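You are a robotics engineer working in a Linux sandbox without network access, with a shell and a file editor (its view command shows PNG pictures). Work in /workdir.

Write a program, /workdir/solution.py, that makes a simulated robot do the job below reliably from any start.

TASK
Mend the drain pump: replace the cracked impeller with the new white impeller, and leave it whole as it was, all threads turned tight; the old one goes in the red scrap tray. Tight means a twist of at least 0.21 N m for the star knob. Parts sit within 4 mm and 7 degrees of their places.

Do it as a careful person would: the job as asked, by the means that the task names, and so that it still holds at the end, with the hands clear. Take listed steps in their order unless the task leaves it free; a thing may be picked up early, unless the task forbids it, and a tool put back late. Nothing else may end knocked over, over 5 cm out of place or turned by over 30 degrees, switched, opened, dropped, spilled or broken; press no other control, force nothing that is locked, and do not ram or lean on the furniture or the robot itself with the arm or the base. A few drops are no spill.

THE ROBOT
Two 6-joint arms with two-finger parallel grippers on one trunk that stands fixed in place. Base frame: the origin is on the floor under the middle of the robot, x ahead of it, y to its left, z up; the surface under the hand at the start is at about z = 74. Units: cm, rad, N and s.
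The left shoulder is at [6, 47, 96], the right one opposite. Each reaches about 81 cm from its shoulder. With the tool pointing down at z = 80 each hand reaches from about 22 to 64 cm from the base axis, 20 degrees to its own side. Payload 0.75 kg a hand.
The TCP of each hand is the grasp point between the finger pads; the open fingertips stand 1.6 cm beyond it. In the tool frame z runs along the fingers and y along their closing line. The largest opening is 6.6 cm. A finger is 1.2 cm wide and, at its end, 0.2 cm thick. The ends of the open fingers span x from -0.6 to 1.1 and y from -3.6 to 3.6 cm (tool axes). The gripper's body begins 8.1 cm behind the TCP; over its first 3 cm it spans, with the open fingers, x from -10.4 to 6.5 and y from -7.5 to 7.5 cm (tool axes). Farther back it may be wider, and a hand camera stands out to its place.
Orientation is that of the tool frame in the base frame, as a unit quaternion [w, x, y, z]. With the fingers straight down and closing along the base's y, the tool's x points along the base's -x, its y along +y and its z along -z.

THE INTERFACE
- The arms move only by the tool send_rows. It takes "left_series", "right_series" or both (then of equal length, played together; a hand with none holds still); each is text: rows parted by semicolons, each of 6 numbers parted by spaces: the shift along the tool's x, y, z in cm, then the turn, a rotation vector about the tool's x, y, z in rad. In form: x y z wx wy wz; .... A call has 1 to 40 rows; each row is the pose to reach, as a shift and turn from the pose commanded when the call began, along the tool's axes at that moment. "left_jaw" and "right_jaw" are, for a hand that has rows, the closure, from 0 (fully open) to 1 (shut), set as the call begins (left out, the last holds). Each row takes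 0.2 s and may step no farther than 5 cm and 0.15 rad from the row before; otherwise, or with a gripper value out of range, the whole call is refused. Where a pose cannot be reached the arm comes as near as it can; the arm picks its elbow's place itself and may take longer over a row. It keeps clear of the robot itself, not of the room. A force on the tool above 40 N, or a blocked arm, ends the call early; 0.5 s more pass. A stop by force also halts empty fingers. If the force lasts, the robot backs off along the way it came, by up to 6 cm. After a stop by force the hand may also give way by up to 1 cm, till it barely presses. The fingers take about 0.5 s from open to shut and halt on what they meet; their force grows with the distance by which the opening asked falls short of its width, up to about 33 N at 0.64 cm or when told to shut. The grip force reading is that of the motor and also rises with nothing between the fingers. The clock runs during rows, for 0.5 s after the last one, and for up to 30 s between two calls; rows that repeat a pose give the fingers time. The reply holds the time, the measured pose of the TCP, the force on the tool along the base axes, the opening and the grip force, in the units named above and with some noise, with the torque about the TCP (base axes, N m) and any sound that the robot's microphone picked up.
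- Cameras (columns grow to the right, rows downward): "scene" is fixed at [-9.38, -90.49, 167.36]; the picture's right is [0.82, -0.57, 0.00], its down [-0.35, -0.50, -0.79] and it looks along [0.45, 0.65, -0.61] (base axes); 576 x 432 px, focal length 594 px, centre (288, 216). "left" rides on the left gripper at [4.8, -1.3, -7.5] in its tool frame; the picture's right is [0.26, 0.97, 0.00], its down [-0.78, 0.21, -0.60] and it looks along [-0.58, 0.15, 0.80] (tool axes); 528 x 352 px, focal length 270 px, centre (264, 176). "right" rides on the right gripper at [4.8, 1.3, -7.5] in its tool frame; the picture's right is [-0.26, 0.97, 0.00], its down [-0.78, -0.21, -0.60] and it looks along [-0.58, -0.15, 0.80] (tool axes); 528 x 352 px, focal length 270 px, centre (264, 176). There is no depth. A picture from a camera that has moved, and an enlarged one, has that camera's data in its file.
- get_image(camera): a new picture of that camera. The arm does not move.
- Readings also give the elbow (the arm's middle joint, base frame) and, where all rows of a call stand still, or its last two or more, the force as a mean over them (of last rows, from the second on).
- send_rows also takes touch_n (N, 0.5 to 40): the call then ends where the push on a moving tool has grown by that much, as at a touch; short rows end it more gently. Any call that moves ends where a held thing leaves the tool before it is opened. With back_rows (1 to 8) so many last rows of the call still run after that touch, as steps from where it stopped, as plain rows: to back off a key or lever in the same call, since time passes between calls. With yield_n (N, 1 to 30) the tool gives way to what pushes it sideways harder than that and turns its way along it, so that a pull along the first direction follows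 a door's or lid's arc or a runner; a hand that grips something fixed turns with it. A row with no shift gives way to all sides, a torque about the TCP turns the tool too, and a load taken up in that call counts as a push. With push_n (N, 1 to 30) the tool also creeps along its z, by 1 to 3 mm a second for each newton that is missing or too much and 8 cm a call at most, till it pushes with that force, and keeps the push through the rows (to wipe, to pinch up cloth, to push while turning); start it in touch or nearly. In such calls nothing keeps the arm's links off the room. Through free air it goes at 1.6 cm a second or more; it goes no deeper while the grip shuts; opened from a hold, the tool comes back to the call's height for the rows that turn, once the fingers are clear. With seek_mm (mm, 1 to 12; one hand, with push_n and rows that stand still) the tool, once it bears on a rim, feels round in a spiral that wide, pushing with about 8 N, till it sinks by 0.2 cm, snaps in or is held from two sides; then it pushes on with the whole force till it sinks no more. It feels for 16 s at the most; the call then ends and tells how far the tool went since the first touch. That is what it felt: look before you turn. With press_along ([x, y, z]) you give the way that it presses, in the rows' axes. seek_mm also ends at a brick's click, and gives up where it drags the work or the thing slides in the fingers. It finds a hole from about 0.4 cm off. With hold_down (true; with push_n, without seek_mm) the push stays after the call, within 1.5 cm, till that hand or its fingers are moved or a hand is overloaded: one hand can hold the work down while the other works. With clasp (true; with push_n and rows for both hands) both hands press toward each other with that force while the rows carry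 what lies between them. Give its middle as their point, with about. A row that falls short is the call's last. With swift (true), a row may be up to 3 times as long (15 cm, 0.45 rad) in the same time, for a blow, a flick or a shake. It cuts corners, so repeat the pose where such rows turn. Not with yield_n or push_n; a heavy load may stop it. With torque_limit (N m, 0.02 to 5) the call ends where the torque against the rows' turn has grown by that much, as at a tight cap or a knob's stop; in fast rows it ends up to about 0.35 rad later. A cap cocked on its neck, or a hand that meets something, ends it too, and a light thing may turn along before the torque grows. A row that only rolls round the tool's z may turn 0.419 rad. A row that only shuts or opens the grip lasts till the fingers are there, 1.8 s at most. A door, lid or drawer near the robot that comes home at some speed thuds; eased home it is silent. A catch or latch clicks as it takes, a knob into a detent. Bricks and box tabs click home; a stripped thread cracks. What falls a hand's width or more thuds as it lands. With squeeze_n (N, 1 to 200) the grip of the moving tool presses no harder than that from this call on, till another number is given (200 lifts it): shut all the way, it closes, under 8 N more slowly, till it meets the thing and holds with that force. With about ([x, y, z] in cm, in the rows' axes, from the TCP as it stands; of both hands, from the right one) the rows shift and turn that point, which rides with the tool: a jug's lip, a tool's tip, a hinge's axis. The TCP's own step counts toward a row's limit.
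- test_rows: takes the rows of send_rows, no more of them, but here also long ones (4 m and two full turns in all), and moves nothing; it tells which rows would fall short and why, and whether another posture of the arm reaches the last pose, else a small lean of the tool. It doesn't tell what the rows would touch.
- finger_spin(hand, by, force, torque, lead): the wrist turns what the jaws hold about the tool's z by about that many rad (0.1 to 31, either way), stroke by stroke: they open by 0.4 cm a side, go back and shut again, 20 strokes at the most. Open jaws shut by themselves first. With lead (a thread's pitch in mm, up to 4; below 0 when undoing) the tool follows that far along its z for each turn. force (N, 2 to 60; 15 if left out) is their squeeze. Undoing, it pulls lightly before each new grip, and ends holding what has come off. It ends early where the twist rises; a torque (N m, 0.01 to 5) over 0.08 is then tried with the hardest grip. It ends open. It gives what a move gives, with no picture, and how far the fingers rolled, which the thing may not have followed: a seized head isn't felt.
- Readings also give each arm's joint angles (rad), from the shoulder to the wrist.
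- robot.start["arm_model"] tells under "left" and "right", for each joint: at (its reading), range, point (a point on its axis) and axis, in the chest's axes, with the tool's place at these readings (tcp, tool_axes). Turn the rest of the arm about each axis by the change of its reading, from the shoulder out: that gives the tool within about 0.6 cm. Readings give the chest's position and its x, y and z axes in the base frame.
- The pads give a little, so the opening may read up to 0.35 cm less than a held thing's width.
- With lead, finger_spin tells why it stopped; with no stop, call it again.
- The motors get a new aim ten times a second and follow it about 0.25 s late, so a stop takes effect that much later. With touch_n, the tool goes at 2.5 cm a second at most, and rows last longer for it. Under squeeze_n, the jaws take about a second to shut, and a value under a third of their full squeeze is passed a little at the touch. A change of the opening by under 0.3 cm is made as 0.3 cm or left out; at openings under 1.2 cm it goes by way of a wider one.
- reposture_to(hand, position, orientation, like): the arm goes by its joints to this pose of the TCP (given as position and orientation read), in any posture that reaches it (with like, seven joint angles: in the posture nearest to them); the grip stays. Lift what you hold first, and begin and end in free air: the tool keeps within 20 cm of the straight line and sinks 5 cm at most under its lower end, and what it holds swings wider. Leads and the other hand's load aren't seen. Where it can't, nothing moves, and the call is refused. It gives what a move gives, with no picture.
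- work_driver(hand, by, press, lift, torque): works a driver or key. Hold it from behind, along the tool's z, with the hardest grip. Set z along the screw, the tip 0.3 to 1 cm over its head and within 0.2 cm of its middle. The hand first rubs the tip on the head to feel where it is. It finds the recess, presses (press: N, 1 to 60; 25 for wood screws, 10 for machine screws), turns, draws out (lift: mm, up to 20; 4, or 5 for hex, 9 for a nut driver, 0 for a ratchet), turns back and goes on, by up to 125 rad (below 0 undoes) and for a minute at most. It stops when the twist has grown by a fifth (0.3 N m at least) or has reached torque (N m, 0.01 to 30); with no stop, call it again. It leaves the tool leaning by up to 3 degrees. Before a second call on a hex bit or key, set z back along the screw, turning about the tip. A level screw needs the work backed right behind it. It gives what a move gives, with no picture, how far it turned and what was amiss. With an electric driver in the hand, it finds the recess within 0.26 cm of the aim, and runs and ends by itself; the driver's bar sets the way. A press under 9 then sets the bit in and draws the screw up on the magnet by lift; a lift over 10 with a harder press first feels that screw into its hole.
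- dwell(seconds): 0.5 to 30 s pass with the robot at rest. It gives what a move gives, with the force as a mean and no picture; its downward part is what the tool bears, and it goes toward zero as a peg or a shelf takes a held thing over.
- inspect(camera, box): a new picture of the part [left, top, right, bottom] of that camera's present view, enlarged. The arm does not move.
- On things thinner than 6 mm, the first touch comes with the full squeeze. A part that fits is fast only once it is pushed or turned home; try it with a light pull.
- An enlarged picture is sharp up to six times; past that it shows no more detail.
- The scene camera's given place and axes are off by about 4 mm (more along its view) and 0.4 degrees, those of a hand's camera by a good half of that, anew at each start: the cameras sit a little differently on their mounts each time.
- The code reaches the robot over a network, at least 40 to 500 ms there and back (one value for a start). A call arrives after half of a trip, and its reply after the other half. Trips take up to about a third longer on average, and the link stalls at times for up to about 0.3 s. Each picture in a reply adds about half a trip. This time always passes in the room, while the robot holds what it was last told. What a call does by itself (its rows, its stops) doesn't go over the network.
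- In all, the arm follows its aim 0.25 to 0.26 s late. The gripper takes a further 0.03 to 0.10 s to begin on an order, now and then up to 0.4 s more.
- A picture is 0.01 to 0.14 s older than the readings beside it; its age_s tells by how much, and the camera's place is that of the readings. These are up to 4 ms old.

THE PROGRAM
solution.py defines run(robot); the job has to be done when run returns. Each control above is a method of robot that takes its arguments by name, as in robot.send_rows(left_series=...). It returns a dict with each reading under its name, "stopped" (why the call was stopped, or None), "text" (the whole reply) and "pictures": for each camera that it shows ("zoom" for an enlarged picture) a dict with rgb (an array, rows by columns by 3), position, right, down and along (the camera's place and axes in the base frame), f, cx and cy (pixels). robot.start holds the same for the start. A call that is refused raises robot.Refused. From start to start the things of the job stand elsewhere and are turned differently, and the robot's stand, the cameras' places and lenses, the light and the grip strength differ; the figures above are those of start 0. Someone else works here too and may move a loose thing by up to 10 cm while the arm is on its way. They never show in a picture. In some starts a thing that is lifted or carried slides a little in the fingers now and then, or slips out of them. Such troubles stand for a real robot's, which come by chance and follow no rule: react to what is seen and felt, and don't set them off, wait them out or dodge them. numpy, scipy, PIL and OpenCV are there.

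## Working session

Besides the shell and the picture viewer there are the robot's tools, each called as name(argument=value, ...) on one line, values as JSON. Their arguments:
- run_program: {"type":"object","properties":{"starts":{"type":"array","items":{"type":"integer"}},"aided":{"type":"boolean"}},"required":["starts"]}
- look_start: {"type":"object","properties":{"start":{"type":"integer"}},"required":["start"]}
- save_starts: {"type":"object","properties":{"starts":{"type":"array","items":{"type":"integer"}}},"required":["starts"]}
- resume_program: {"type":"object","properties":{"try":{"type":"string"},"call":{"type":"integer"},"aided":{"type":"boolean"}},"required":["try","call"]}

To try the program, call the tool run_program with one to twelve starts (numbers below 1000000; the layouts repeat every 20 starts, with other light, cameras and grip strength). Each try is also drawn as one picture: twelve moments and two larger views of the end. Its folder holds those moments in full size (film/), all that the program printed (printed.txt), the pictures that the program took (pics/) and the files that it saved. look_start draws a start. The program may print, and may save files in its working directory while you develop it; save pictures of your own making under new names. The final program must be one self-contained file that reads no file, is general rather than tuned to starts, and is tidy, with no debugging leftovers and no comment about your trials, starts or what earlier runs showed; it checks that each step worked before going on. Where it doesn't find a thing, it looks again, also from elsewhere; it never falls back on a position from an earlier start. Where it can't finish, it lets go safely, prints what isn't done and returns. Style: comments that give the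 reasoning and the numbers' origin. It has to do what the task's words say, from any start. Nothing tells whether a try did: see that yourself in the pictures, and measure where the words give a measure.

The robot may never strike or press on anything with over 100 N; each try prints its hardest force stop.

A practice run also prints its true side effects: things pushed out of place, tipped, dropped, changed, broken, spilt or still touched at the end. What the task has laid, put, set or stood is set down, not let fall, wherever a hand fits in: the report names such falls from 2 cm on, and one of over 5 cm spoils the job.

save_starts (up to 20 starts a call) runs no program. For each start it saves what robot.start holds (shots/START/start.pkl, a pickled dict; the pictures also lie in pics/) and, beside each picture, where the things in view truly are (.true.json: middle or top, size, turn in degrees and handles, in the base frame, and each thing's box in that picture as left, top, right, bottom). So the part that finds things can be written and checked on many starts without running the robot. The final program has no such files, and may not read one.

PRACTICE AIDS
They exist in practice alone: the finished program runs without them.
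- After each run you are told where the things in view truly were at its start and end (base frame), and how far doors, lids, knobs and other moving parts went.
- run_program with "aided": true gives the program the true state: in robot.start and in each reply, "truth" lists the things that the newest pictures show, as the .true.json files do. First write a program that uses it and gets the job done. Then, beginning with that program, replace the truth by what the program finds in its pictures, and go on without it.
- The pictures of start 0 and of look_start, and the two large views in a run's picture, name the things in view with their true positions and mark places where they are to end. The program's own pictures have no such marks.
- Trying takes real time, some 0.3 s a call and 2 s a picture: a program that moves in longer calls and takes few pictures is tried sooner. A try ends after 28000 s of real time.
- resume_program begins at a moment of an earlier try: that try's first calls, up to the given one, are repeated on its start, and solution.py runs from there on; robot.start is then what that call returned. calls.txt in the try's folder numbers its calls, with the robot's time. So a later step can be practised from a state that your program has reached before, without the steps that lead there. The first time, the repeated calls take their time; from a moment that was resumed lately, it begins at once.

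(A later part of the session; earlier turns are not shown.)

```bash
cd /workdir && ls -la . src runs && cat src/a_geom.py src/b_view.py
```

```text
.:
total 591104
drwxr-xr-x  8 agent agent      4096 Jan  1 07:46 .
drwxr-xr-x 22 root  root       4096 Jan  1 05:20 ..
-rw-r--r--  1 agent agent      1220 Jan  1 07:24 G.pkl
-rw-r--r--  1 agent agent      1190 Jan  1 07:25 G2.pkl
drwxr-xr-x  2 agent agent      4096 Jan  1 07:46 __pycache__
-rw-r--r--  1 agent agent      1962 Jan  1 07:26 base0.py
-rw-r--r--  1 agent agent      5625 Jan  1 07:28 dev.py
-rw-r--r--  1 agent agent      2967 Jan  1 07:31 devtail.py
-rw-r--r--  1 agent agent      2819 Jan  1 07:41 exp1.py
-rw-r--r--  1 agent agent       825 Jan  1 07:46 exp2.py
-rw-r--r--  1 agent agent     94851 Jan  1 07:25 fits.pkl
-rw-r--r--  1 agent agent      1353 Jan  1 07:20 g1.py
-rw-r--r--  1 agent agent      1517 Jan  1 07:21 g2.py
-rw-r--r--  1 agent agent      1245 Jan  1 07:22 g3.py
-rw-r--r--  1 agent agent      2030 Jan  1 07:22 g4.py
-rw-r--r--  1 agent agent      1019 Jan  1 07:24 g5.py
-rw-r--r--  1 agent agent 602288330 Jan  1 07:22 items.pkl
-rw-r--r--  1 agent agent      1695 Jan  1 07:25 k1.py
-rw-r--r--  1 agent agent       750 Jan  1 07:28 k2.py
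-rw-r--r--  1 agent agent   1534358 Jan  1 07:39 m0.png
-rw-r--r--  1 agent agent   1212838 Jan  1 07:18 m1.png
-rwxr-xr-x  1 agent agent       166 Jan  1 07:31 mk.sh
-rw-r--r--  1 agent agent       420 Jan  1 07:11 mont.py
drwxr-xr-x  2 agent agent      4096 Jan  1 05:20 pics
drwxr-xr-x 14 agent agent      4096 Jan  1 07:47 runs
-rw-r--r--  1 agent agent       318 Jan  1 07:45 sh.py
drwxr-xr-x 22 agent agent      4096 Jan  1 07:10 shots
-rw-r--r--  1 agent agent     29648 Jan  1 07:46 solution.py
drwxr-xr-x  2 agent agent      4096 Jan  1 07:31 src
drwxr-xr-x  3 agent agent      4096 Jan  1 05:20 start0
-rw-r--r--  1 agent agent       795 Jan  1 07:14 vt.py

runs:
total 56
drwxr-xr-x 14 agent agent 4096 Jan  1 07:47 .
drwxr-xr-x  8 agent agent 4096 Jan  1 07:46 ..
drwxr-xr-x  4 agent agent 4096 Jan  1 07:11 002_start19
drwxr-xr-x  4 agent agent 4096 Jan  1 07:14 003_start19
drwxr-xr-x  4 agent agent 4096 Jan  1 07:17 004_start14
drwxr-xr-x  4 agent agent 4096 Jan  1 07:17 004_start16
drwxr-xr-x  4 agent agent 4096 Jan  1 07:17 004_start19
drwxr-xr-x  4 agent agent 4096 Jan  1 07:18 004_start7
drwxr-xr-x  4 agent agent 4096 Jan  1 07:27 005_start19
drwxr-xr-x  4 agent agent 4096 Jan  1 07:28 005_start7
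drwxr-xr-x  4 agent agent 4096 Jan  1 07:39 006_start7
drwxr-xr-x  4 agent agent 4096 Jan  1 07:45 007_start14
drwxr-xr-x  4 agent agent 4096 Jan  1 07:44 007_start19
drwxr-xr-x  4 agent agent 4096 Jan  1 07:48 008_start14

src:
total 40
drwxr-xr-x 2 agent agent 4096 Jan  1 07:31 .
drwxr-xr-x 8 agent agent 4096 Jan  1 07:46 ..
-rw-r--r-- 1 agent agent 5592 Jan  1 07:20 a_geom.py
-rw-r--r-- 1 agent agent 7659 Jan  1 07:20 b_view.py
-rw-r--r-- 1 agent agent 2974 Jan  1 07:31 c_parts.py
-rw-r--r-- 1 agent agent 9631 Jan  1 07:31 d_hand.py
import cv2
import numpy as np
from scipy.spatial.transform import Rotation

# ---------------------------------------------------------------------------
# Poses: 4 x 4 matrices, lengths in cm.
# ---------------------------------------------------------------------------

UP = np.array([0.0, 0.0, 1.0])


def turn(vector):
    return cv2.Rodrigues(np.asarray(vector, float))[0]


def turn_vector(matrix):
    return Rotation.from_matrix(matrix[:3, :3]).as_rotvec()


def pose(place=(0, 0, 0), axes=None):
    result = np.eye(4)
    result[:3, 3] = place
    if axes is not None:
        result[:3, :3] = axes
    return result


def standing(place, yaw=0.0):
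    return pose(place, turn([0, 0, yaw]))


def nudge(six):
    """The pose for a shift and a rotation vector."""
    return pose(six[:3], turn(six[3:]))


def as_six(matrix):
    return np.r_[matrix[:3, 3], turn_vector(matrix)]


def inverse(matrix):
    return pose(-matrix[:3, :3].T @ matrix[:3, 3], matrix[:3, :3].T)


def carry(matrix, points):
    return np.asarray(points, float) @ matrix[:3, :3].T + matrix[:3, 3]


def shifted(matrix, shift):
    return pose(matrix[:3, 3] + shift, matrix[:3, :3])


def norm(vectors):
    return np.linalg.norm(vectors, axis=-1)


def unit(vectors):
    return vectors / (norm(vectors)[..., None] + 1e-12)


def yaw_of(matrix):
    return np.arctan2(matrix[1, 0] - matrix[0, 1], matrix[0, 0] + matrix[1, 1])


def tilt_of(matrix):
    return np.arccos(np.clip(matrix[2, 2], -1, 1))


def wrap(angle, period=2 * np.pi):
    return (angle + period / 2) % period - period / 2


# ---------------------------------------------------------------------------
# Shapes: convex solids that hide what is behind them, and edges to look for.
# ---------------------------------------------------------------------------

def ring(radius, z, x=0.0, y=0.0, count=32):
    angles = np.arange(count) * 2 * np.pi / count
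    return np.c_[x + radius * np.cos(angles), y + radius * np.sin(angles), np.full(count, z)]


def loop(corners):
    return np.stack([corners, np.roll(corners, -1, 0)], 1)


def line(*corners):
    corners = np.array(corners, float)
    return np.stack([corners[:-1], corners[1:]], 1)


class Solid:
    """The body between two like outlines. `show` names the edges that a picture
    shows: l(ow outline), h(igh outline), s(ides; of a round body its two flanks)."""

    def __init__(self, low, high, show="lhs", round_=False):
        self.low, self.high = np.asarray(low, float), np.asarray(high, float)
        self.show, self.round = show, round_
        middle = (self.low.mean(0) + self.high.mean(0)) / 2
        along = np.roll(self.low + self.high, -1, 0) - self.low - self.high
        cap = np.cross(along[0], along[len(along) // 4 or 1])
        normals = unit(np.vstack([np.cross(along, self.high - self.low), cap, cap]))
        anchors = np.vstack([self.low, self.low[0], self.high[0]])
        normals *= np.sign(((anchors - middle) * normals).sum(1))[:, None]
        self.normals, self.offsets = normals, (normals * anchors).sum(1)
        self.middle, self.reach = middle, norm(np.vstack([self.low, self.high]) - middle).max()

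    def edges(self, eye):
        found = [loop(outline) for key, outline in (("l", self.low), ("h", self.high))
                 if key in self.show]
        if "s" in self.show:
            sides = np.stack([self.low, self.high], 1)
            if self.round:
                facing = self.normals[:-2] @ eye > self.offsets[:-2]
                sides = sides[facing != np.roll(facing, 1)]
            found.append(sides)
        return np.concatenate(found) if found else np.zeros((0, 2, 3))

    def hides(self, eye, points):
        """Which points lie in or behind it; it is shaved by 0.15 mm to spare its own edges."""
        rays = points - eye
        share = np.clip(rays @ (self.middle - eye) / (rays * rays).sum(1), 0, 1)
        near = np.flatnonzero(norm(eye + share[:, None] * rays - self.middle) < self.reach)
        slope = rays[near] @ self.normals.T
        cut = (self.offsets - 0.015 - self.normals @ eye) / np.where(slope == 0, 1e-12, slope)
        enter = np.where(slope < 0, cut, 0).max(1, initial=0)
        leave = np.where(slope >= 0, cut, 1).min(1, initial=1)
        hidden = np.zeros(len(points), bool)
        hidden[near] = enter < leave
        return hidden


def drum(radius, z0, z1, x=0.0, y=0.0, top_radius=None, show="lhs"):
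    return Solid(ring(radius, z0, x, y), ring(top_radius or radius, z1, x, y), show, True)


def block(x0, x1, y0, y1, z0, z1, show="lhs"):
    corners = np.array([[x0, y0], [x1, y0], [x1, y1], [x0, y1]])
    return Solid(np.c_[corners, [z0] * 4], np.c_[corners, [z1] * 4], show)


def placed(solid, matrix):
    return Solid(carry(matrix, solid.low), carry(matrix, solid.high), solid.show, solid.round)


class Shape:
    """Solids, and further edges (bores, ribs) that belong to none of them."""

    def __init__(self, solids, marks=()):
        self.solids, self.marks = list(solids), list(marks)

    def edges(self, eye):
        return np.concatenate([solid.edges(eye) for solid in self.solids] + self.marks)

    def hides(self, eye, points):
        hidden = np.zeros(len(points), bool)
        for solid in self.solids:
            hidden |= solid.hides(eye, points)
        return hidden

    def at(self, matrix):
        return Shape([placed(solid, matrix) for solid in self.solids],
                     [carry(matrix, mark) for mark in self.marks])

    def __add__(self, other):
        return Shape(self.solids + other.solids, self.marks + other.marks)


# ---------------------------------------------------------------------------
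# Pictures: fitting a shape's edges to the edges in a picture.
# ---------------------------------------------------------------------------

def lookup(image, spots):
    """Values between pixels; a pixel's middle lies at +0.5."""
    flat = (spots.reshape(-1, 2) - 0.5).astype(np.float32)
    count = len(flat)
    grid = np.resize(flat, (-(-count // 512) or 1, 512, 2))
    values = cv2.remap(image, grid, None, cv2.INTER_LINEAR, borderMode=cv2.BORDER_CONSTANT)
    return values.reshape((-1,) + image.shape[2:])[:count].reshape(spots.shape[:-1] + image.shape[2:])


class View:
    """One picture. Things are placed in its camera's frame (x right, y down, z ahead)."""

    def __init__(self, picture):
        self.rgb = np.asarray(picture["rgb"], np.uint8)
        self.focal = float(picture["f"])
        self.centre = np.array([picture["cx"], picture["cy"]], float)
        self.size = np.array(self.rgb.shape[1::-1])
        axes = np.array([picture["right"], picture["down"], picture["along"]], float).T
        self.given = pose(picture["position"], Rotation.from_matrix(axes).as_matrix())
        self.blocked = np.zeros(self.rgb.shape[:2], np.float32)
        # The square root of the brightness lifts the edges between dark parts.
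        self.tone = np.sqrt(self.rgb.astype(np.float32) + 12) * 22
        self.fields = {}

    def project(self, points):
        return self.centre + self.focal * points[..., :2] / np.maximum(points[..., 2:], 0.3)

    def rays(self, spots):
        flat = (np.asarray(spots, float) - self.centre) / self.focal
        return np.concatenate([flat, np.ones(flat.shape[:-1] + (1,))], -1)

    def usable(self, spots):
        inside = ((spots > 3) & (spots < self.size - 3)).all(-1)
        return inside & (lookup(self.blocked, spots) < 0.1)

    def edge_field(self, blur):
        """Per pixel, the cosine and sine of twice the edge's normal, times a strength that
        levels off at 1: a faint, true edge then counts nearly like a bright one."""
        if blur not in self.fields:
            soft = cv2.GaussianBlur(self.tone, (0, 0), 0.9)
            gx, gy = cv2.Sobel(soft, -1, 1, 0) / 8, cv2.Sobel(soft, -1, 0, 1) / 8
            power = (gx * gx + gy * gy).mean(2)
            field = np.dstack([(gx * gx - gy * gy).mean(2), 2 * (gx * gy).mean(2)])
            field = field / (power + 16)[..., None] * (self.blocked < 0.1)[..., None]
            self.fields[blur] = cv2.GaussianBlur(field, (0, 0), blur) * np.float32(max(1, blur / 1.5))
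        return self.fields[blur]

    def outline(self, shape, where, others=(), spacing=3.0, clip=True):
        """Points on the shape's visible edges, in its own frame, with the edges' directions."""
        eye = inverse(where)[:3, 3]
        edges = shape.edges(eye)
        ends = carry(where, edges)
        lengths = norm(np.diff(self.project(ends), axis=1))[:, 0] * (ends[..., 2].min(1) > 1)
        bounds = np.r_[0, np.cumsum(np.minimum(lengths, 1500))]
        stations = np.arange(spacing / 2, bounds[-1], spacing)
        index = np.searchsorted(bounds, stations) - 1
        share = (stations - bounds[index]) / np.diff(bounds)[index]
        runs = edges[index, 1] - edges[index, 0]
        points = edges[index, 0] + share[:, None] * runs
        if clip:
            keep = self.usable(self.project(carry(where, points)))
            points, runs = points[keep], runs[keep]
        keep = ~shape.hides(eye, points)
        for other, other_where in others:
            back = inverse(other_where)
            keep &= ~other.hides(back[:3, 3], carry(back @ where, points))
        return points[keep], unit(runs[keep])

    def spots_and_normals(self, where, points, runs):
        spots = self.project(carry(where, points))
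        along = unit(self.project(carry(where, points + 0.02 * runs)) - spots)
        return spots, along[..., ::-1] * [1, -1]

    def agreement(self, spots, normals, blur):
        """Per spot, how well an edge of the picture runs that way (-1 to 1)."""
        field = lookup(self.edge_field(blur), spots)
        nx, ny = normals[..., 0], normals[..., 1]
        return field[..., 0] * (nx * nx - ny * ny) + field[..., 1] * 2 * nx * ny

    def nearest_edges(self, spots, normals, width):
        """Per spot, the distance along its normal to the likeliest edge, and a weight."""
        steps = np.arange(-np.ceil(2 * width + 2), np.ceil(2 * width + 2) + 0.1, 0.5)
        across = spots[:, None] + steps[None, :, None] * normals[:, None]
        along = (normals[:, ::-1] * [1, -1])[:, None]
        profile = sum(lookup(self.tone, across + k * along) for k in (-1.5, -0.5, 0.5, 1.5)) / 4
        slope = np.zeros(profile.shape[:2])
        slope[:, 2:-2] = norm(profile[:, 4:] + profile[:, 3:-1] - profile[:, 1:-3] - profile[:, :-4]) / 5.2
        before, here, after = slope[:, 2:-4], slope[:, 3:-3], slope[:, 4:-2]
        strength = here ** 2 / (here ** 2 + 25) * ((here > before) & (here >= after))
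        strength *= self.usable(across[:, 3:-3])
        # A sharpened picture has faint echoes beside each true edge.
        strength *= np.minimum(1, 2 * here / (cv2.dilate(here, np.ones((1, 11))) + 1e-6)) ** 2
        best = np.argmax(strength * np.exp(-0.5 * (steps[3:-3] / width) ** 2), 1)
        pick = np.arange(len(spots)), best
        bend = np.minimum(before[pick] - 2 * here[pick] + after[pick], -1e-6)
        fine = np.clip(0.25 * (before[pick] - after[pick]) / bend, -0.25, 0.25)
        return steps[3:-3][best] + fine, strength[pick]

    def fit(self, shape, where, spread, others=(), widths=(4, 2.5, 1.5, 1, 1), prior=None):
        """Refines a shape's pose. `spread` is how far the pose may be off `prior` along and
        about the shape's own axes (six standard deviations, or their covariance)."""
        spread = np.asarray(spread, float)
        stiffness = np.diag(spread ** -2) if spread.ndim == 1 else np.linalg.inv(spread)
        prior = where if prior is None else prior
        for width in widths:
            points, runs = self.outline(shape, where, others)
            if len(points) < 8:
                return Fit(where, np.zeros((6, 6)), 0.0, 0)
            spots, normals = self.spots_and_normals(where, points, runs)
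            distance, strength = self.nearest_edges(spots, normals, width)
            goals = spots + distance[:, None] * normals
            for _ in range(4):
                seen = carry(where, points)
                miss = ((goals - self.project(seen)) * normals).sum(1)
                pull = np.c_[normals, -(normals * seen[:, :2]).sum(1) / seen[:, 2]]
                pull = (pull * self.focal / seen[:, 2:]) @ where[:3, :3]
                rows = np.c_[pull, np.cross(points, pull)]
                # Neighbouring points err alike, so each counts as good to 1.5 px only.
                weight = strength / (1 + (miss / (0.7 * width)) ** 2) ** 2 / 1.5 ** 2
                information = rows.T @ (rows * weight[:, None])
                off = as_six(inverse(prior) @ where)
                step = np.linalg.solve(information + stiffness, rows.T @ (weight * miss) - stiffness @ off)
                where = where @ nudge(step)
        hits = strength * (np.abs(miss) < 1.2)
        return Fit(where, information, hits.mean(), len(hits))


class Fit:
    """A pose in the camera's frame, how firmly the picture pins it, which share of the
    outline was found, and how many points the outline had."""

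    def __init__(self, where, information, share, count):
        self.where, self.information, self.share, self.count = where, information, share, count
```

```bash
cd /workdir && cat src/c_parts.py src/d_hand.py devtail.py mk.sh
```

```text
# ---------------------------------------------------------------------------
# The fingers and the parts. All sizes were measured in pictures.
# ---------------------------------------------------------------------------

def finger_edges(gap):
    """The outline of the two finger blades, in the tool frame."""
    marks = []
    for side in (-1, 1):
        y = gap / 2
        marks.append(line([1.585, side * (y + 1.753), -2.0], [0.842, side * (y + 0.243), 1.58]))
        marks.append(line([0.842, side * y, 1.58], [-0.115, side * y, 1.58],
                          [-1.755, side * (y + 0.449), -3.0]))
    return Shape([], marks)


def mask_fingers(view, tool_where, gap):
    """Blanks out each finger's blade and knuckle."""
    blade = [[0.84, 0, 1.58], [-0.115, 0, 1.58], [-2.5, 0.65, -5.0], [0.0, 5.0, -5.0],
             [2.2, 3.0, -5.0], [0.84, 0.24, 1.58]]
    knuckle = [[2.6, 0.5, -4.6], [2.95, 2.4, -4.85], [2.9, 2.8, -5.6], [0.0, 5.0, -5.5],
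               [-2.5, 0.65, -5.5], [2.6, 0.5, -5.8]]
    mask = np.zeros(view.blocked.shape, np.uint8)
    for side in (-1, 1):
        for piece in (blade, knuckle):
            corners = (np.array(piece) + [0, gap / 2, 0]) * [1, side, 1]
            spots = view.project(carry(tool_where, corners)) - 0.5
            cv2.fillConvexPoly(mask, cv2.convexHull(np.round(spots).astype(np.int32)), 1)
    margin = 2 * int(view.focal / 100 + 0.5) + 1
    view.blocked = cv2.dilate(mask, np.ones((margin, margin))).astype(np.float32)


# The pump's frame lies on the table under the shaft, x away from the outlet, y along the
# studs. Each loose part's frame lies in the middle of its underside.
STUD_Y, STUD_TOP = 5.7, 7.0
FLANGE_Z, EAR_Z = 5.3, 5.95
KNOB_HEAD, KNOB_TOP = 3.87, 5.08
KNOB_PLACES = [np.array([0, side * STUD_Y, EAR_Z]) for side in (-1, 1)]


def star(z):
    """The knob's outline: six lobes, one of them on its x axis."""
    angles = np.radians([0, 7, 13, 21, 30, 39, 47, 53])
    radii = np.tile([1.58, 1.56, 1.40, 1.25, 1.21, 1.25, 1.40, 1.56], 6)
    angles = (angles + np.arange(6)[:, None] * np.pi / 3).ravel()
    return np.c_[radii * np.cos(angles), radii * np.sin(angles), np.full(48, z)]


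MOTOR = Shape([block(-5.78, 5.78, -7.48, 7.48, 0, 0.58, "h"),
               block(-2.17, 5.0, -3.23, 3.23, 0.6, 3.7, "ls"),
               block(-4.55, -2.17, -2.1, 2.1, 0.9, 3.75, "h"),
               drum(3.7, 4.47, FLANGE_Z),
               block(-0.9, 0.9, -6.7, 6.7, 4.47, FLANGE_Z)])
HOUSING = Shape([drum(3.41, 0, 3.38), drum(3.41, 3.38, 3.9, top_radius=3.11, show="hs"),
                 drum(1.4, 3.9, 6.6), block(-0.98, 0.98, -6.7, 6.7, 0.05, 0.62),
                 placed(drum(1.0, 3.0, 6.22), pose([0, 0, 1.98], turn([0, -np.pi / 2, 0])))],
                [loop(ring(1.06, 6.6))])
KNOB = Shape([drum(0.88, 0, 1.8), drum(0.88, 1.8, KNOB_HEAD, show="s"),
              drum(1.3, KNOB_HEAD + 0.02, KNOB_TOP - 0.02, show="")],
             [loop(star(KNOB_HEAD)), loop(star(KNOB_TOP))])


# ---------------------------------------------------------------------------
# A hand: where it truly is, and how to get it to a pose in spite of friction.
# ---------------------------------------------------------------------------

DOWN = np.diag([-1.0, 1.0, -1.0])       # fingers down, closing along the base's y
JOINTS = [0, 1, 3, 4, 5, 6]             # the third of the seven readings is always 0
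OPEN = 6.6
# A joint stops this far short of its command (rad) when it rises, and when it falls.
LAG_RISING = np.array([0.0035, 0.004, 0.013, 0.001, -0.001, 0.005])
LAG_FALLING = np.array([-0.0035, -0.018, -0.005, -0.004, -0.007, -0.005])
# What is learnt from pictures, with its spread before the first: six joint offsets, a shift
# of the base, the camera's seat, and the part of the joint offsets that passes with a move.
OFFSETS, SHIFT, SEAT, PASSING = slice(0, 6), slice(6, 9), slice(9, 15), slice(15, 21)
PASSING_SPREAD = 0.0009
FIRST_SPREAD = np.r_[0.03, 0.02, 0.02, 0.05, 0.05, 0.06, [0.6] * 3,
                     0.06, 0.04, 0.08, [0.004] * 3, [PASSING_SPREAD] * 6]


class Hand:
    def __init__(self, robot, side):
        self.robot, self.side = robot, side
        model, chest = robot.start["arm_model"][side], robot.start["chest position"]
        self.zero = np.array(model["at"])[JOINTS]
        self.limits = np.array(model["range"])[JOINTS]
        self.pivots = np.array(model["point"])[JOINTS] + chest
        self.axes = unit(np.array(model["axis"])[JOINTS])
        self.rest = pose(np.add(model["tcp"], chest),
                         Rotation.from_matrix(np.array(model["tool_axes"]).T).as_matrix())
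        self.shoulder = self.pivots[1]
        self.errors, self.doubt = np.zeros(21), np.diag(FIRST_SPREAD ** 2)
        self.joints = self.zero
        self.read(robot.start)
        self.aim = self.forward(self.joints)
        self.bias = np.zeros(6)
        self.seat = inverse(View(robot.start["pictures"][side]).given) @ self.aim

    # -- kinematics

    def chain(self, joints):
        """The tool's pose for these joint angles, and its Jacobian in the base's axes."""
        moved, axes, pivots = np.eye(4), [], []
        for axis, pivot, angle in zip(self.axes, self.pivots, joints - self.zero):
            axes.append(moved[:3, :3] @ axis)
            pivots.append(carry(moved, pivot))
            rotation = turn(axis * angle)
            moved = moved @ pose(pivot - rotation @ pivot, rotation)
        tool = moved @ self.rest
        return tool, np.c_[np.cross(axes, tool[:3, 3] - pivots), axes].T

    def forward(self, joints):
        return self.chain(joints)[0]

    def tool(self, errors=None):
        """Where the tool truly is, as far as the pictures have told."""
        errors = self.errors if errors is None else errors
        return shifted(self.forward(self.joints + errors[OFFSETS] + errors[PASSING]), errors[SHIFT])

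    def tool_in_camera(self, errors=None):
        return self.seat @ nudge((self.errors if errors is None else errors)[SEAT])

    def camera(self, errors=None):
        return self.tool(errors) @ inverse(self.tool_in_camera(errors))

    def joints_for(self, goal):
        """The readings at which the tool truly has this pose, elbow up."""
        offsets = self.errors[OFFSETS] + self.errors[PASSING]
        goal, joints = shifted(goal, -self.errors[SHIFT]), self.joints + offsets
        for _ in range(60):
            tool, jacobian = self.chain(joints)
            miss = np.r_[goal[:3, 3] - tool[:3, 3], turn_vector(goal[:3, :3] @ tool[:3, :3].T)]
            step = np.linalg.solve(jacobian, miss)
            joints = joints + step * min(1, 0.3 / (np.abs(step).max() + 1e-9))
            joints[2] = max(joints[2], 0.3)     # the elbow is straight at 0.2
            if np.abs(step).max() < 1e-5:
                break
        return joints - offsets

    def bearing(self, place):
        return np.arctan2(*(place - self.shoulder)[1::-1])

    def lean_needed(self, place):
        """The least lean at which the tool reaches this place. The wrist is 20 cm behind the
        TCP; of the 60.6 cm to the wrist 59.9 are used, which keeps the elbow off its dead point."""
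        offset = place - self.shoulder - self.errors[SHIFT]
        leans = np.arange(0, 1.2, 0.005)
        stretch = np.hypot(norm(offset[:2]) - 20 * np.sin(leans), offset[2] + 20 * np.cos(leans))
        return leans[np.argmax(stretch <= max(59.9, stretch.min()))]

    def pointing(self, place, yaw=None, lean=0.0):
        """A tool pose with the fingers down, leaning away from the shoulder by `lean` or as
        much more as it takes. Without a yaw they close across the line to the shoulder."""
        place = np.asarray(place, float)
        bearing = self.bearing(place)
        lean = max(lean, self.lean_needed(place))
        tip = turn(lean * np.array([np.sin(bearing), -np.cos(bearing), 0]))
        return pose(place, tip @ turn([0, 0, bearing if yaw is None else yaw]) @ DOWN)

    # -- readings and pictures

    def read(self, reply):
        joints = np.array(reply[self.side + "_joint angles"])[JOINTS]
        keep = np.ones(21)
        keep[PASSING] = np.exp(-np.minimum(np.abs(joints - self.joints) / 0.02, 2))
        self.errors = self.errors * keep
        self.doubt = self.doubt * np.outer(keep, keep) + np.diag((1 - keep ** 2) * PASSING_SPREAD ** 2)
        self.joints, self.reply = joints, reply
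        self.gap = reply[self.side + "_finger_gap"]
        self.force = np.array(reply[self.side + "_force"])

    def look(self, box=None):
        if box is None:
            view = View(self.robot.get_image(camera=self.side)["pictures"][self.side])
        else:
            reply = self.robot.inspect(camera=self.side, box=[float(edge) for edge in box])
            view = View(reply["pictures"]["zoom"])
        mask_fingers(view, self.tool_in_camera(), self.gap)
        return view

    def expect(self, thing):
        """Where a thing at this pose should appear, and how that hangs on the errors."""
        where = inverse(self.camera()) @ thing
        slopes = [as_six(inverse(where) @ inverse(self.camera(self.errors + step)) @ thing)
                  for step in np.eye(21) * 1e-5]
        return where, np.array(slopes).T / 1e-5

    def learn_from(self, view, shape, thing, others=(), start=None, widths=(4, 2.5, 1.5, 1, 1),
                   least=0.4):
        """One Kalman step on a thing whose pose is known. The shapes are right to about
        0.2 mm and 0.1 degrees, so no picture counts for more than that."""
        where, slopes = self.expect(thing)
        spread = slopes @ self.doubt @ slopes.T + np.diag([0.02] * 3 + [0.002] * 3) ** 2
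        fit = view.fit(shape, where if start is None else start, spread, others, widths, where)
        if fit.share >= least:
            gain = self.doubt @ slopes.T
            self.errors = self.errors + gain @ np.linalg.solve(spread, as_six(inverse(where) @ fit.where))
            weight = np.linalg.solve(np.eye(6) + fit.information @ spread, fit.information)
            self.doubt = self.doubt - gain @ weight @ gain.T
        return fit

    # -- moving

    def send(self, aims, jaw=None, **options):
        """Plays a list of commanded poses."""
        rows = [as_six(inverse(self.aim) @ aim) for aim in aims]
        options[self.side + "_series"] = ";".join(" ".join(f"{x:.5f}" for x in row) for row in rows)
        if jaw is not None:
            options[self.side + "_jaw"] = float(np.clip(1 - jaw / OPEN, 0, 1))
        self.read(self.robot.send_rows(**options))
        self.aim = aims[-1]
        if self.reply["stopped"]:
            self.forget_aim()
        return self.reply["stopped"]

    def forget_aim(self):
        """After a call that moved the command by itself, it is taken to lie at the readings."""
        self.aim, self.bias = self.forward(self.joints), np.zeros(6)

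    def path_to(self, aim, speed):
        """Commanded poses on a straight line, `speed` cm a row at most, easing in and out."""
        whole = as_six(inverse(self.aim) @ aim)
        count = int(np.ceil(1.5 * max(norm(whole[:3]) / speed, norm(whole[3:]) / 0.145, 0.01)))
        shares = np.arange(1, count + 1) / count
        return [self.aim @ nudge(whole * share ** 2 * (3 - 2 * share)) for share in shares]

    def move(self, goal, jaw=None, speed=4.5, rest=2, **options):
        """One straight move. Each joint is sent past its goal by its lag, and what is left
        over goes into its bias for the next move."""
        joints = self.joints_for(goal)
        side = np.clip((joints - self.joints) / 0.0012, -1, 1)
        lag = (LAG_RISING + LAG_FALLING) / 2 + side * (LAG_RISING - LAG_FALLING) / 2 * 0.9
        aim = self.forward(joints + lag + self.bias)
        aims = self.path_to(aim, speed) + [aim] * rest
        for first in range(0, len(aims), 40):
            if self.send(aims[first:first + 40], jaw, **options):
                return self.reply["stopped"]
        self.bias = np.clip(self.bias + 0.8 * (joints - self.joints), -0.06, 0.06)
        return None

    def settle(self, goal, within=0.08, tries=5, **options):
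        """Moves until the tool is within so many cm (and a tenth as many rad) of the goal."""
        for _ in range(tries):
            stopped = self.move(goal, **options)
            miss = as_six(inverse(self.tool()) @ goal)
            if stopped or (norm(miss[:3]) < within and norm(miss[3:]) < within / 10):
                return stopped
        return None

    def jaws(self, opening, rows=3, **options):
        self.send([self.aim] * rows, opening, **options)
        return self.gap

# ---- dev helpers
import pickle
np.set_printoptions(precision=3,suppress=True,linewidth=160)
LOGF=open('log.txt','w'); PICS=[]
def log(*a): print(*a,file=LOGF,flush=True)
def shiftsearch(v,sh,where,R=40,blur=2.0,step=1.5):
    P,T=v.outline(sh,where,spacing=5,clip=False); sp,n=v.spots_and_normals(where,P,T)
    g=np.arange(-R,R+.1,step); G=np.stack(np.meshgrid(g,g),-1).reshape(-1,2)
    sc=np.concatenate([v.agreement(sp[None]+G[i:i+500,None],n[None],blur).sum(1) for i in range(0,len(G),500)])
    d=G[np.argmax(sc)]; c=sp.mean(0)
    a,b=unit(v.rays(c)),unit(v.rays(c+d))
    return pose(axes=turn(np.cross(a,b)))@where
def overlay(v,items,S=1):
    im=cv2.resize((255*(v.rgb/255.)**0.7).astype(np.uint8),None,fx=S,fy=S,interpolation=cv2.INTER_CUBIC)
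    for k,(sh,w) in enumerate(items):
        P,T=v.outline(sh,w,[it for j,it in enumerate(items) if j!=k],spacing=4)
        if not len(P): continue
        sp,n=v.spots_and_normals(w,P,T); d,s=v.nearest_edges(sp,n,1)
        for u,dd,ss in zip(sp,d,s):
            col=(0,255,0) if abs(dd)<1.2 and ss>0.3 else (255,0,0)
            cv2.circle(im,tuple(np.round((u*S-0.5)*16).astype(int)),10,col,-1,cv2.LINE_AA,4)
    return im
NS=[0]
def snap(name,v,items=()):
    NS[0]+=1; cv2.imwrite('d%03d_%s.png'%(NS[0],name),overlay(v,items)[...,::-1])
class Spy:
    def __init__(s,r): s._r=r; s.start=r.start; s.Refused=r.Refused; s.n=0; s.truth={}
    def __getattr__(s,k):
        f=getattr(s._r,k)
        def g(**a):
            s.n+=1; r=f(**a)
            if 'truth' in r: s.truth=r['truth']
            std=('time','left_','right_','chest','right joints','left joints')
            extra=[l for l in r['text'].split('\n') if not l.startswith(std) and l!='taken' and 'of its own' not in l]
            if extra: log('   #%d'%s.n,k,{x:y for x,y in a.items() if 'series' not in x},'|'.join(extra))
            return r
        return g
def st(H,name,P=None):
    T=H.tool(); p=T[:3,3]-(0 if P is None else P[:3,3]); 
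    log('#%d'%H.robot.n,name,'t',H.reply['time'],'p',np.round(p,2),'tilt',np.round(np.degrees(T[:2,2]),1),'q',H.joints,'gap',H.gap,'gf',H.reply[H.side+'_gripper_force'],'F',H.force,'M',H.reply[H.side+'_moment'])
def tr(robot,*names):
    for t in robot.truth:
        if any(n in t['name'] for n in names): log('      truth',t['name'],t.get('centre'),'yaw',t['yaw'],'tilt',t.get('tilt'),t.get('foot_top_z'),t['size'])
def seat(H):
    v=View(H.robot.start['pictures'][H.side]); fe=finger_edges(H.gap)
    f=v.fit(fe,shiftsearch(v,fe,H.seat,R=20),[.2,.2,.3,.003,.003,.003],prior=H.seat,widths=(8,5,3,2,1,1)); H.seat=f.where; log('seat',f.share)
def sceneshot(robot,name,c,s=9):
    v=View(robot.start['pictures']['scene']); w=carry(inverse(v.given),c); u=v.project(w); h=max(36,s*v.focal/w[2])
    u=np.clip(u,[h*4/3,h],[576-h*4/3,432-h])
    v=View(robot.inspect(camera='scene',box=[float(u[0]-h*4/3),float(u[1]-h),float(u[0]+h*4/3),float(u[1]+h)])['pictures']['zoom']); snap(name,v); return v
#!/bin/bash
# mk.sh experiment.py : builds a development solution.py
cd /workdir; cat src/[a-e]_*.py devtail.py "$@" > solution.py; python3 -m py_compile solution.py
```

```bash
cd /workdir && cat exp1.py exp2.py dev.py sh.py mont.py
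```

```text
PUMP=MOTOR+HOUSING.at(pose([0,0,FLANGE_Z]))
JL=[]
_mv=Hand.move
def mv(H,goal,*a,**k):
    q0=H.joints.copy(); g=H.joints_for(goal); r=_mv(H,goal,*a,**k)
    e=H.errors; H.errors=e*0; c=H.joints_for(H.aim); H.errors=e
    JL.append((H.robot.n,q0,g,c,H.joints.copy())); pickle.dump(JL,open('jl.pkl','wb')); return r
Hand.move=mv
def calib(robot):
    H=Hand(robot,'right'); seat(H)
    T={t['name']:t for t in robot.start['truth']}
    c=np.array(T['pump motor']['centre']); c[2]=74; P=pose(c)
    ALL=PUMP
    for k in KNOB_PLACES: ALL=ALL+KNOB.at(standing(k,0.655))
    for i,(d,yaw,lean) in enumerate([([-9,-3,22],0.5,0.1),([-5,-6,19],1.5,0.0),([-5,0,19],-0.4,0.1),([-9,-8,17],0.7,0.5)]):
        H.move(H.pointing(c+d,yaw,lean)); v=H.look(); w,_=H.expect(P)
        f=H.learn_from(v,ALL,P,start=shiftsearch(v,ALL,w,R=45 if i==0 else 10,blur=2.5,step=2),widths=(6,6,4,3,2,1.5,1))
    log(f.share,H.errors[:15])
    return H,P,ALL
def roll(H,angle,jaw,wait,**o):
    n=int(np.ceil(abs(angle)/0.4)); a0=H.aim
    rows=[[0,0,0,0,0,0]]*wait+[[0,0,0,0,0,angle*(i+1)/n] for i in range(n)]
    r=H.robot.send_rows(right_series=';'.join(' '.join('%.5f'%x for x in r) for r in rows),right_jaw=1-jaw/6.6,**o); H.read(r); H.aim=a0@nudge(np.array(rows[-1],float))
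    if r['stopped']: H.forget_aim()
def run(robot):
    robot=Spy(robot); H,P,ALL=calib(robot); c=P[:3,3]
    for k in (1,):
        K=c+KNOB_PLACES[k]; head=K+[0,0,(KNOB_HEAD+KNOB_TOP)/2]
        b=H.bearing(K); yaw=b+wrap(0.655+np.pi/6-b,np.pi/3)
        lean=H.lean_needed(head+[0,0,2.0]); log('lean',lean)
        G=H.pointing(head,yaw,lean)@pose([0,0,-0.7])
        H.move(H.pointing(head+[0,0,6],yaw),jaw=4.4); v=H.look(); f=H.learn_from(v,ALL,P)
        for back in (3,1,0):
            H.settle(G@pose([0,0,-back]),rest=4)
            v=H.look(); f=H.learn_from(v,ALL,P); log(f.share,as_six(inverse(G@pose([0,0,-back]))@H.tool()))
        snap('at',v,[(ALL,f.where)]); st(H,'at',P)
        roll(H,2.618+0.0,4.4,0) if False else None
        roll(H,2*np.pi/3,4.4,0); st(H,'back',P)
        for it in range(16):
            roll(H,-4*np.pi/3,0,6,squeeze_n=20 if it==0 else 10); st(H,'stroke',P)
            v=H.look(); tr(robot,'knob','motor'); 
            if it%4==0: snap('spin',v)
            if it>=7:
                z0=H.tool()[2,3]; a=H.aim; H.send([shifted(a,[0,0,0.4*i]) for i in (1,2,3,3)]); st(H,'pull',P); v=H.look(); tr(robot,'knob','motor')
                if H.tool()[2,3]>z0+0.6: break
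                H.send([a,a])
            roll(H,4*np.pi/3,4.2,3); st(H,'back',P)
            G=shifted(G,[0,0,0.067]); H.settle(G@pose(axes=turn([0,0,2*np.pi/3])),within=0.12,tries=3,rest=4)
        H.move(H.pointing(H.tool()[:3,3]+[0,0,1.5],yaw),speed=1); st(H,'lift',P); v=H.look(); snap('lift',v); tr(robot,'knob'); sceneshot(robot,'lift',K+[0,0,4],6)
def run(robot):
    robot=Spy(robot); H=Hand(robot,'right')
    b=0.3
    for r,name in ((57.5,'far'),(50,'mid')):
        p=H.shoulder+[r*np.cos(b),r*np.sin(b),-9]
        H.move(H.pointing(p),rest=6)
        qc=H.joints_for(H.aim); log(name,qc)
        for j,steps in ((2,[10,10,10,10,-10,-10,-10,-10,-10,-10,30,-30,20]),(1,[-8,-8,-8,-8,8,8,8,8,8,-25,25,-10]),(4,[5,5,5,-5,-5,-5,-5,15,-15])):
            for s in steps:
                q0=H.joints.copy(); qc=qc.copy(); qc[j]+=s/1000; a=H.forward(qc)
                H.send([a]*5)
                tau=H.chain(H.joints)[1].T@np.r_[H.force/100,H.reply['right_moment']]
                f=lambda x:' '.join('%4d'%v for v in np.round(x*1000))
                log(j,'%4d'%s,'moved',f((H.joints-q0)[[1,2,4]]),'| cmd-q',f((qc-H.joints)[[1,2,4]]),'| tau',np.round(tau[[1,2,4]],2))
import pickle, glob, json
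from PIL import Image
for _f in ['a_geom','b_view','c_parts']:
    exec(open(f'/workdir/src/{_f}.py').read())
def loadpic(f):
    j=json.load(open(f.replace('.png','.json'))); j['rgb']=np.array(Image.open(f).convert('RGB')); return j
def overlay(v,items,S=2,crop=None,gamma=1.0):
    im=cv2.resize((255*(v.rgb/255.)**gamma).astype(np.uint8),None,fx=S,fy=S,interpolation=cv2.INTER_CUBIC)
    for k,(sh,w) in enumerate(items):
        P,T=v.outline(sh,w,[it for j,it in enumerate(items) if j!=k],spacing=2.5 if S>=2 else 4)
        if not len(P): continue
        sp,n=v.spots_and_normals(w,P,T); d,s=v.nearest_edges(sp,n,1)
        for u,dd,ss in zip(sp,d,s):
            col=(0,255,0) if abs(dd)<1.2 and ss>0.3 else (255,0,0)
            cv2.circle(im,tuple(np.round((u*S-0.5)*16).astype(int)),12,col,-1,cv2.LINE_AA,4)
    if crop is not None: im=im[int(crop[1]*S):int(crop[3]*S),int(crop[0]*S):int(crop[2]*S)]
    return im
def grid(ims,cols,out='/workdir/m0.png'):
    h=max(i.shape[0] for i in ims); w=max(i.shape[1] for i in ims)
    W=np.zeros((h*((len(ims)+cols-1)//cols),w*cols,3),np.uint8)
    for j,i in enumerate(ims): W[(j//cols)*h:(j//cols)*h+i.shape[0],(j%cols)*w:(j%cols)*w+i.shape[1]]=i
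    Image.fromarray(W).save(out)
def shiftsearch(v,sh,where,R=40,blur=2.0,step=1.5):
    P,T=v.outline(sh,where,spacing=5,clip=False); sp,n=v.spots_and_normals(where,P,T)
    g=np.arange(-R,R+.1,step); G=np.stack(np.meshgrid(g,g),-1).reshape(-1,2)
    sc=np.concatenate([v.agreement(sp[None]+G[i:i+500,None],n[None],blur).sum(1) for i in range(0,len(G),500)])
    d=G[np.argmax(sc)]; c=sp.mean(0)
    a,b=unit(v.rays(c)),unit(v.rays(c+d))
    return pose(axes=turn(np.cross(a,b)))@where
def q2R(q): return Rotation.from_quat([q[1],q[2],q[3],q[0]]).as_matrix()
np.set_printoptions(precision=3,suppress=True,linewidth=160)
def bundle(G,keys,items,model,spread,widths=(4,2.5,1.5,1,1),gs=0.3,others=None,verbose=True,sched=None):
    """items: list of dicts v, where, (arg), (prior). Joint refinement of params and poses (shared through 'grp')."""
    G=dict(G); n=len(keys)
    for width in widths:
        H=np.eye(n)/gs**2; g=np.zeros(n); store={}
        for i,it in enumerate(items):
            v=it['v']; w=it['where']; arg=it.get('arg')
            mk=(lambda G_: model(G_,arg)) if arg is not None else model
            sh=mk(G); eye=inverse(w)[:3,3]; E0=sh.edges(eye)
            P,T=v.outline(sh,w,it.get('others',()))
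            if len(P)<10: continue
            # which edge each point belongs to
            D=E0[:,1]-E0[:,0]; t=np.clip(((P[:,None]-E0[None,:,0])*D).sum(2)/((D*D).sum(1)+1e-12),0,1)
            dist=norm(P[:,None]-E0[None,:,0]-t[...,None]*D); idx=dist.argmin(1); t=t[np.arange(len(P)),idx]
            sp,nn=v.spots_and_normals(w,P,T); d,s=v.nearest_edges(sp,nn,width)
            seen=carry(w,P); pull=np.c_[nn,-(nn*seen[:,:2]).sum(1)/seen[:,2]]; pull=(pull*v.focal/seen[:,2:])@w[:3,:3]
            Jp=np.c_[pull,np.cross(P,pull)]; Jg=np.zeros((len(P),n))
            for k,key in enumerate(keys):
                G2=dict(G); G2[key]+=1e-4; E1=mk(G2).edges(eye)
                if E1.shape!=E0.shape: continue
                dE=(E1-E0)/1e-4; dE[np.abs(dE).max((1,2))>50]=0
                Jg[:,k]=((dE[idx,0]*(1-t[:,None])+dE[idx,1]*t[:,None])*pull).sum(1)
            wt=s/(1+(d/(0.7*width))**2)**2/1.5**2
            grp=it.get('grp',('i',i))
            if grp not in store:
                K=np.diag(np.asarray(spread,float)**-2.); off=as_six(inverse(it.get('prior',w))@w)
                store[grp]=[K.copy(),np.zeros((6,n)),-K@off,[]]
            st=store[grp]; st[0]+=Jp.T@(Jp*wt[:,None]); st[1]+=Jp.T@(Jg*wt[:,None]); st[2]+=Jp.T@(wt*d); st[3].append(it)
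            H+=Jg.T@(Jg*wt[:,None]); g+=Jg.T@(wt*d); it['share']=(s*(np.abs(d)<1.2)).mean()
        for A,B,b,_ in store.values():
            H-=B.T@np.linalg.solve(A,B); g-=B.T@np.linalg.solve(A,b)
        dg=np.linalg.solve(H,g)*1.3
        for A,B,b,its in store.values():
            st=np.linalg.solve(A,b*1.3-B@dg)
            for it in its: it['where']=it['where']@nudge(st)
        for k,key in enumerate(keys): G[key]+=dg[k]
        if verbose: print(width,'share %.3f'%np.mean([it.get('share',0) for it in items]),'max step %.3f'%np.abs(dg).max())
    sd=np.sqrt(np.diag(np.linalg.inv(H)))
    print(', '.join(f'{k}={G[k]:.3f}'+('?' if sd[i]>0.03 else '') for i,k in enumerate(keys)))
    return G
JJ=[0,1,3,4,5,6]
def FKm(am,q):
    M=np.eye(4)
    for k,j in enumerate(JJ):
        p=np.array(am['point'][j]); R=turn(unit(np.array(am['axis'][j]))*(q[k]-am['at'][j])); M=M@pose(p-R@p,R)
    return pose([0,0,96])@M@pose(am['tcp'],Rotation.from_matrix(np.array(am['tool_axes']).T).as_matrix())
def IKm(am,T,q):
    q=np.array(q,float)
    for _ in range(8):
        T0=FKm(am,q); e=as_six(inverse(T0)@T)
        J=np.array([as_six(inverse(T0)@FKm(am,q+1e-5*np.eye(6)[k]))/1e-5 for k in range(6)]).T
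        q=q+np.linalg.solve(J,e)
    return q
def plot(series,out='/workdir/m0.png',W=1400,H=170):
    ims=[]
    for name,ys in series:
        im=np.full((H,W,3),255,np.uint8); lo=min(np.min(y) for y in ys); hi=max(np.max(y) for y in ys)+1e-9
        for y,c in zip(ys,[(255,0,0),(0,0,255),(0,150,0),(0,0,0)]):
            pts=np.c_[np.linspace(5,W-5,len(y)),H-8-(np.array(y)-lo)/(hi-lo)*(H-16)].astype(np.int32)
            cv2.polylines(im,[pts],False,c,1,cv2.LINE_AA)
            for p in pts: cv2.circle(im,tuple(int(a) for a in p),2,c,-1)
        cv2.putText(im,f'{name} [{lo:.3f},{hi:.3f}]',(5,14),0,0.5,(0,0,0)); im[-1]=0; ims.append(im)
    Image.fromarray(np.vstack(ims)).save(out)
import sys,re
for l in open(sys.argv[1]):
    l=l.rstrip()
    l=re.sub(r' q \[[^\]]*\]','',l); l=re.sub(r' \[[\d\.]+, [\d\.]+\] \[[\d\., ]+\]$','',l); l=re.sub(r' +',' ',l)
    if l.startswith(' truth'): print(' |'+l.replace(' truth','').replace('star ','').replace('pump ',''),end='')
    else: print('\n'+l,end='')
import sys
from PIL import Image, ImageDraw
out=sys.argv[1]; cols=int(sys.argv[2]); fs=sys.argv[3:]
ims=[Image.open(f).convert('RGB') for f in fs]
w=max(i.width for i in ims); h=max(i.height for i in ims)
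rows=(len(ims)+cols-1)//cols
W=Image.new('RGB',(w*cols,h*rows))
for j,i in enumerate(ims):
    ImageDraw.Draw(i).text((3,3),fs[j].split('/')[-1],fill=(255,255,0))
    W.paste(i,((j%cols)*w,(j//cols)*h))
W.save(out)
```

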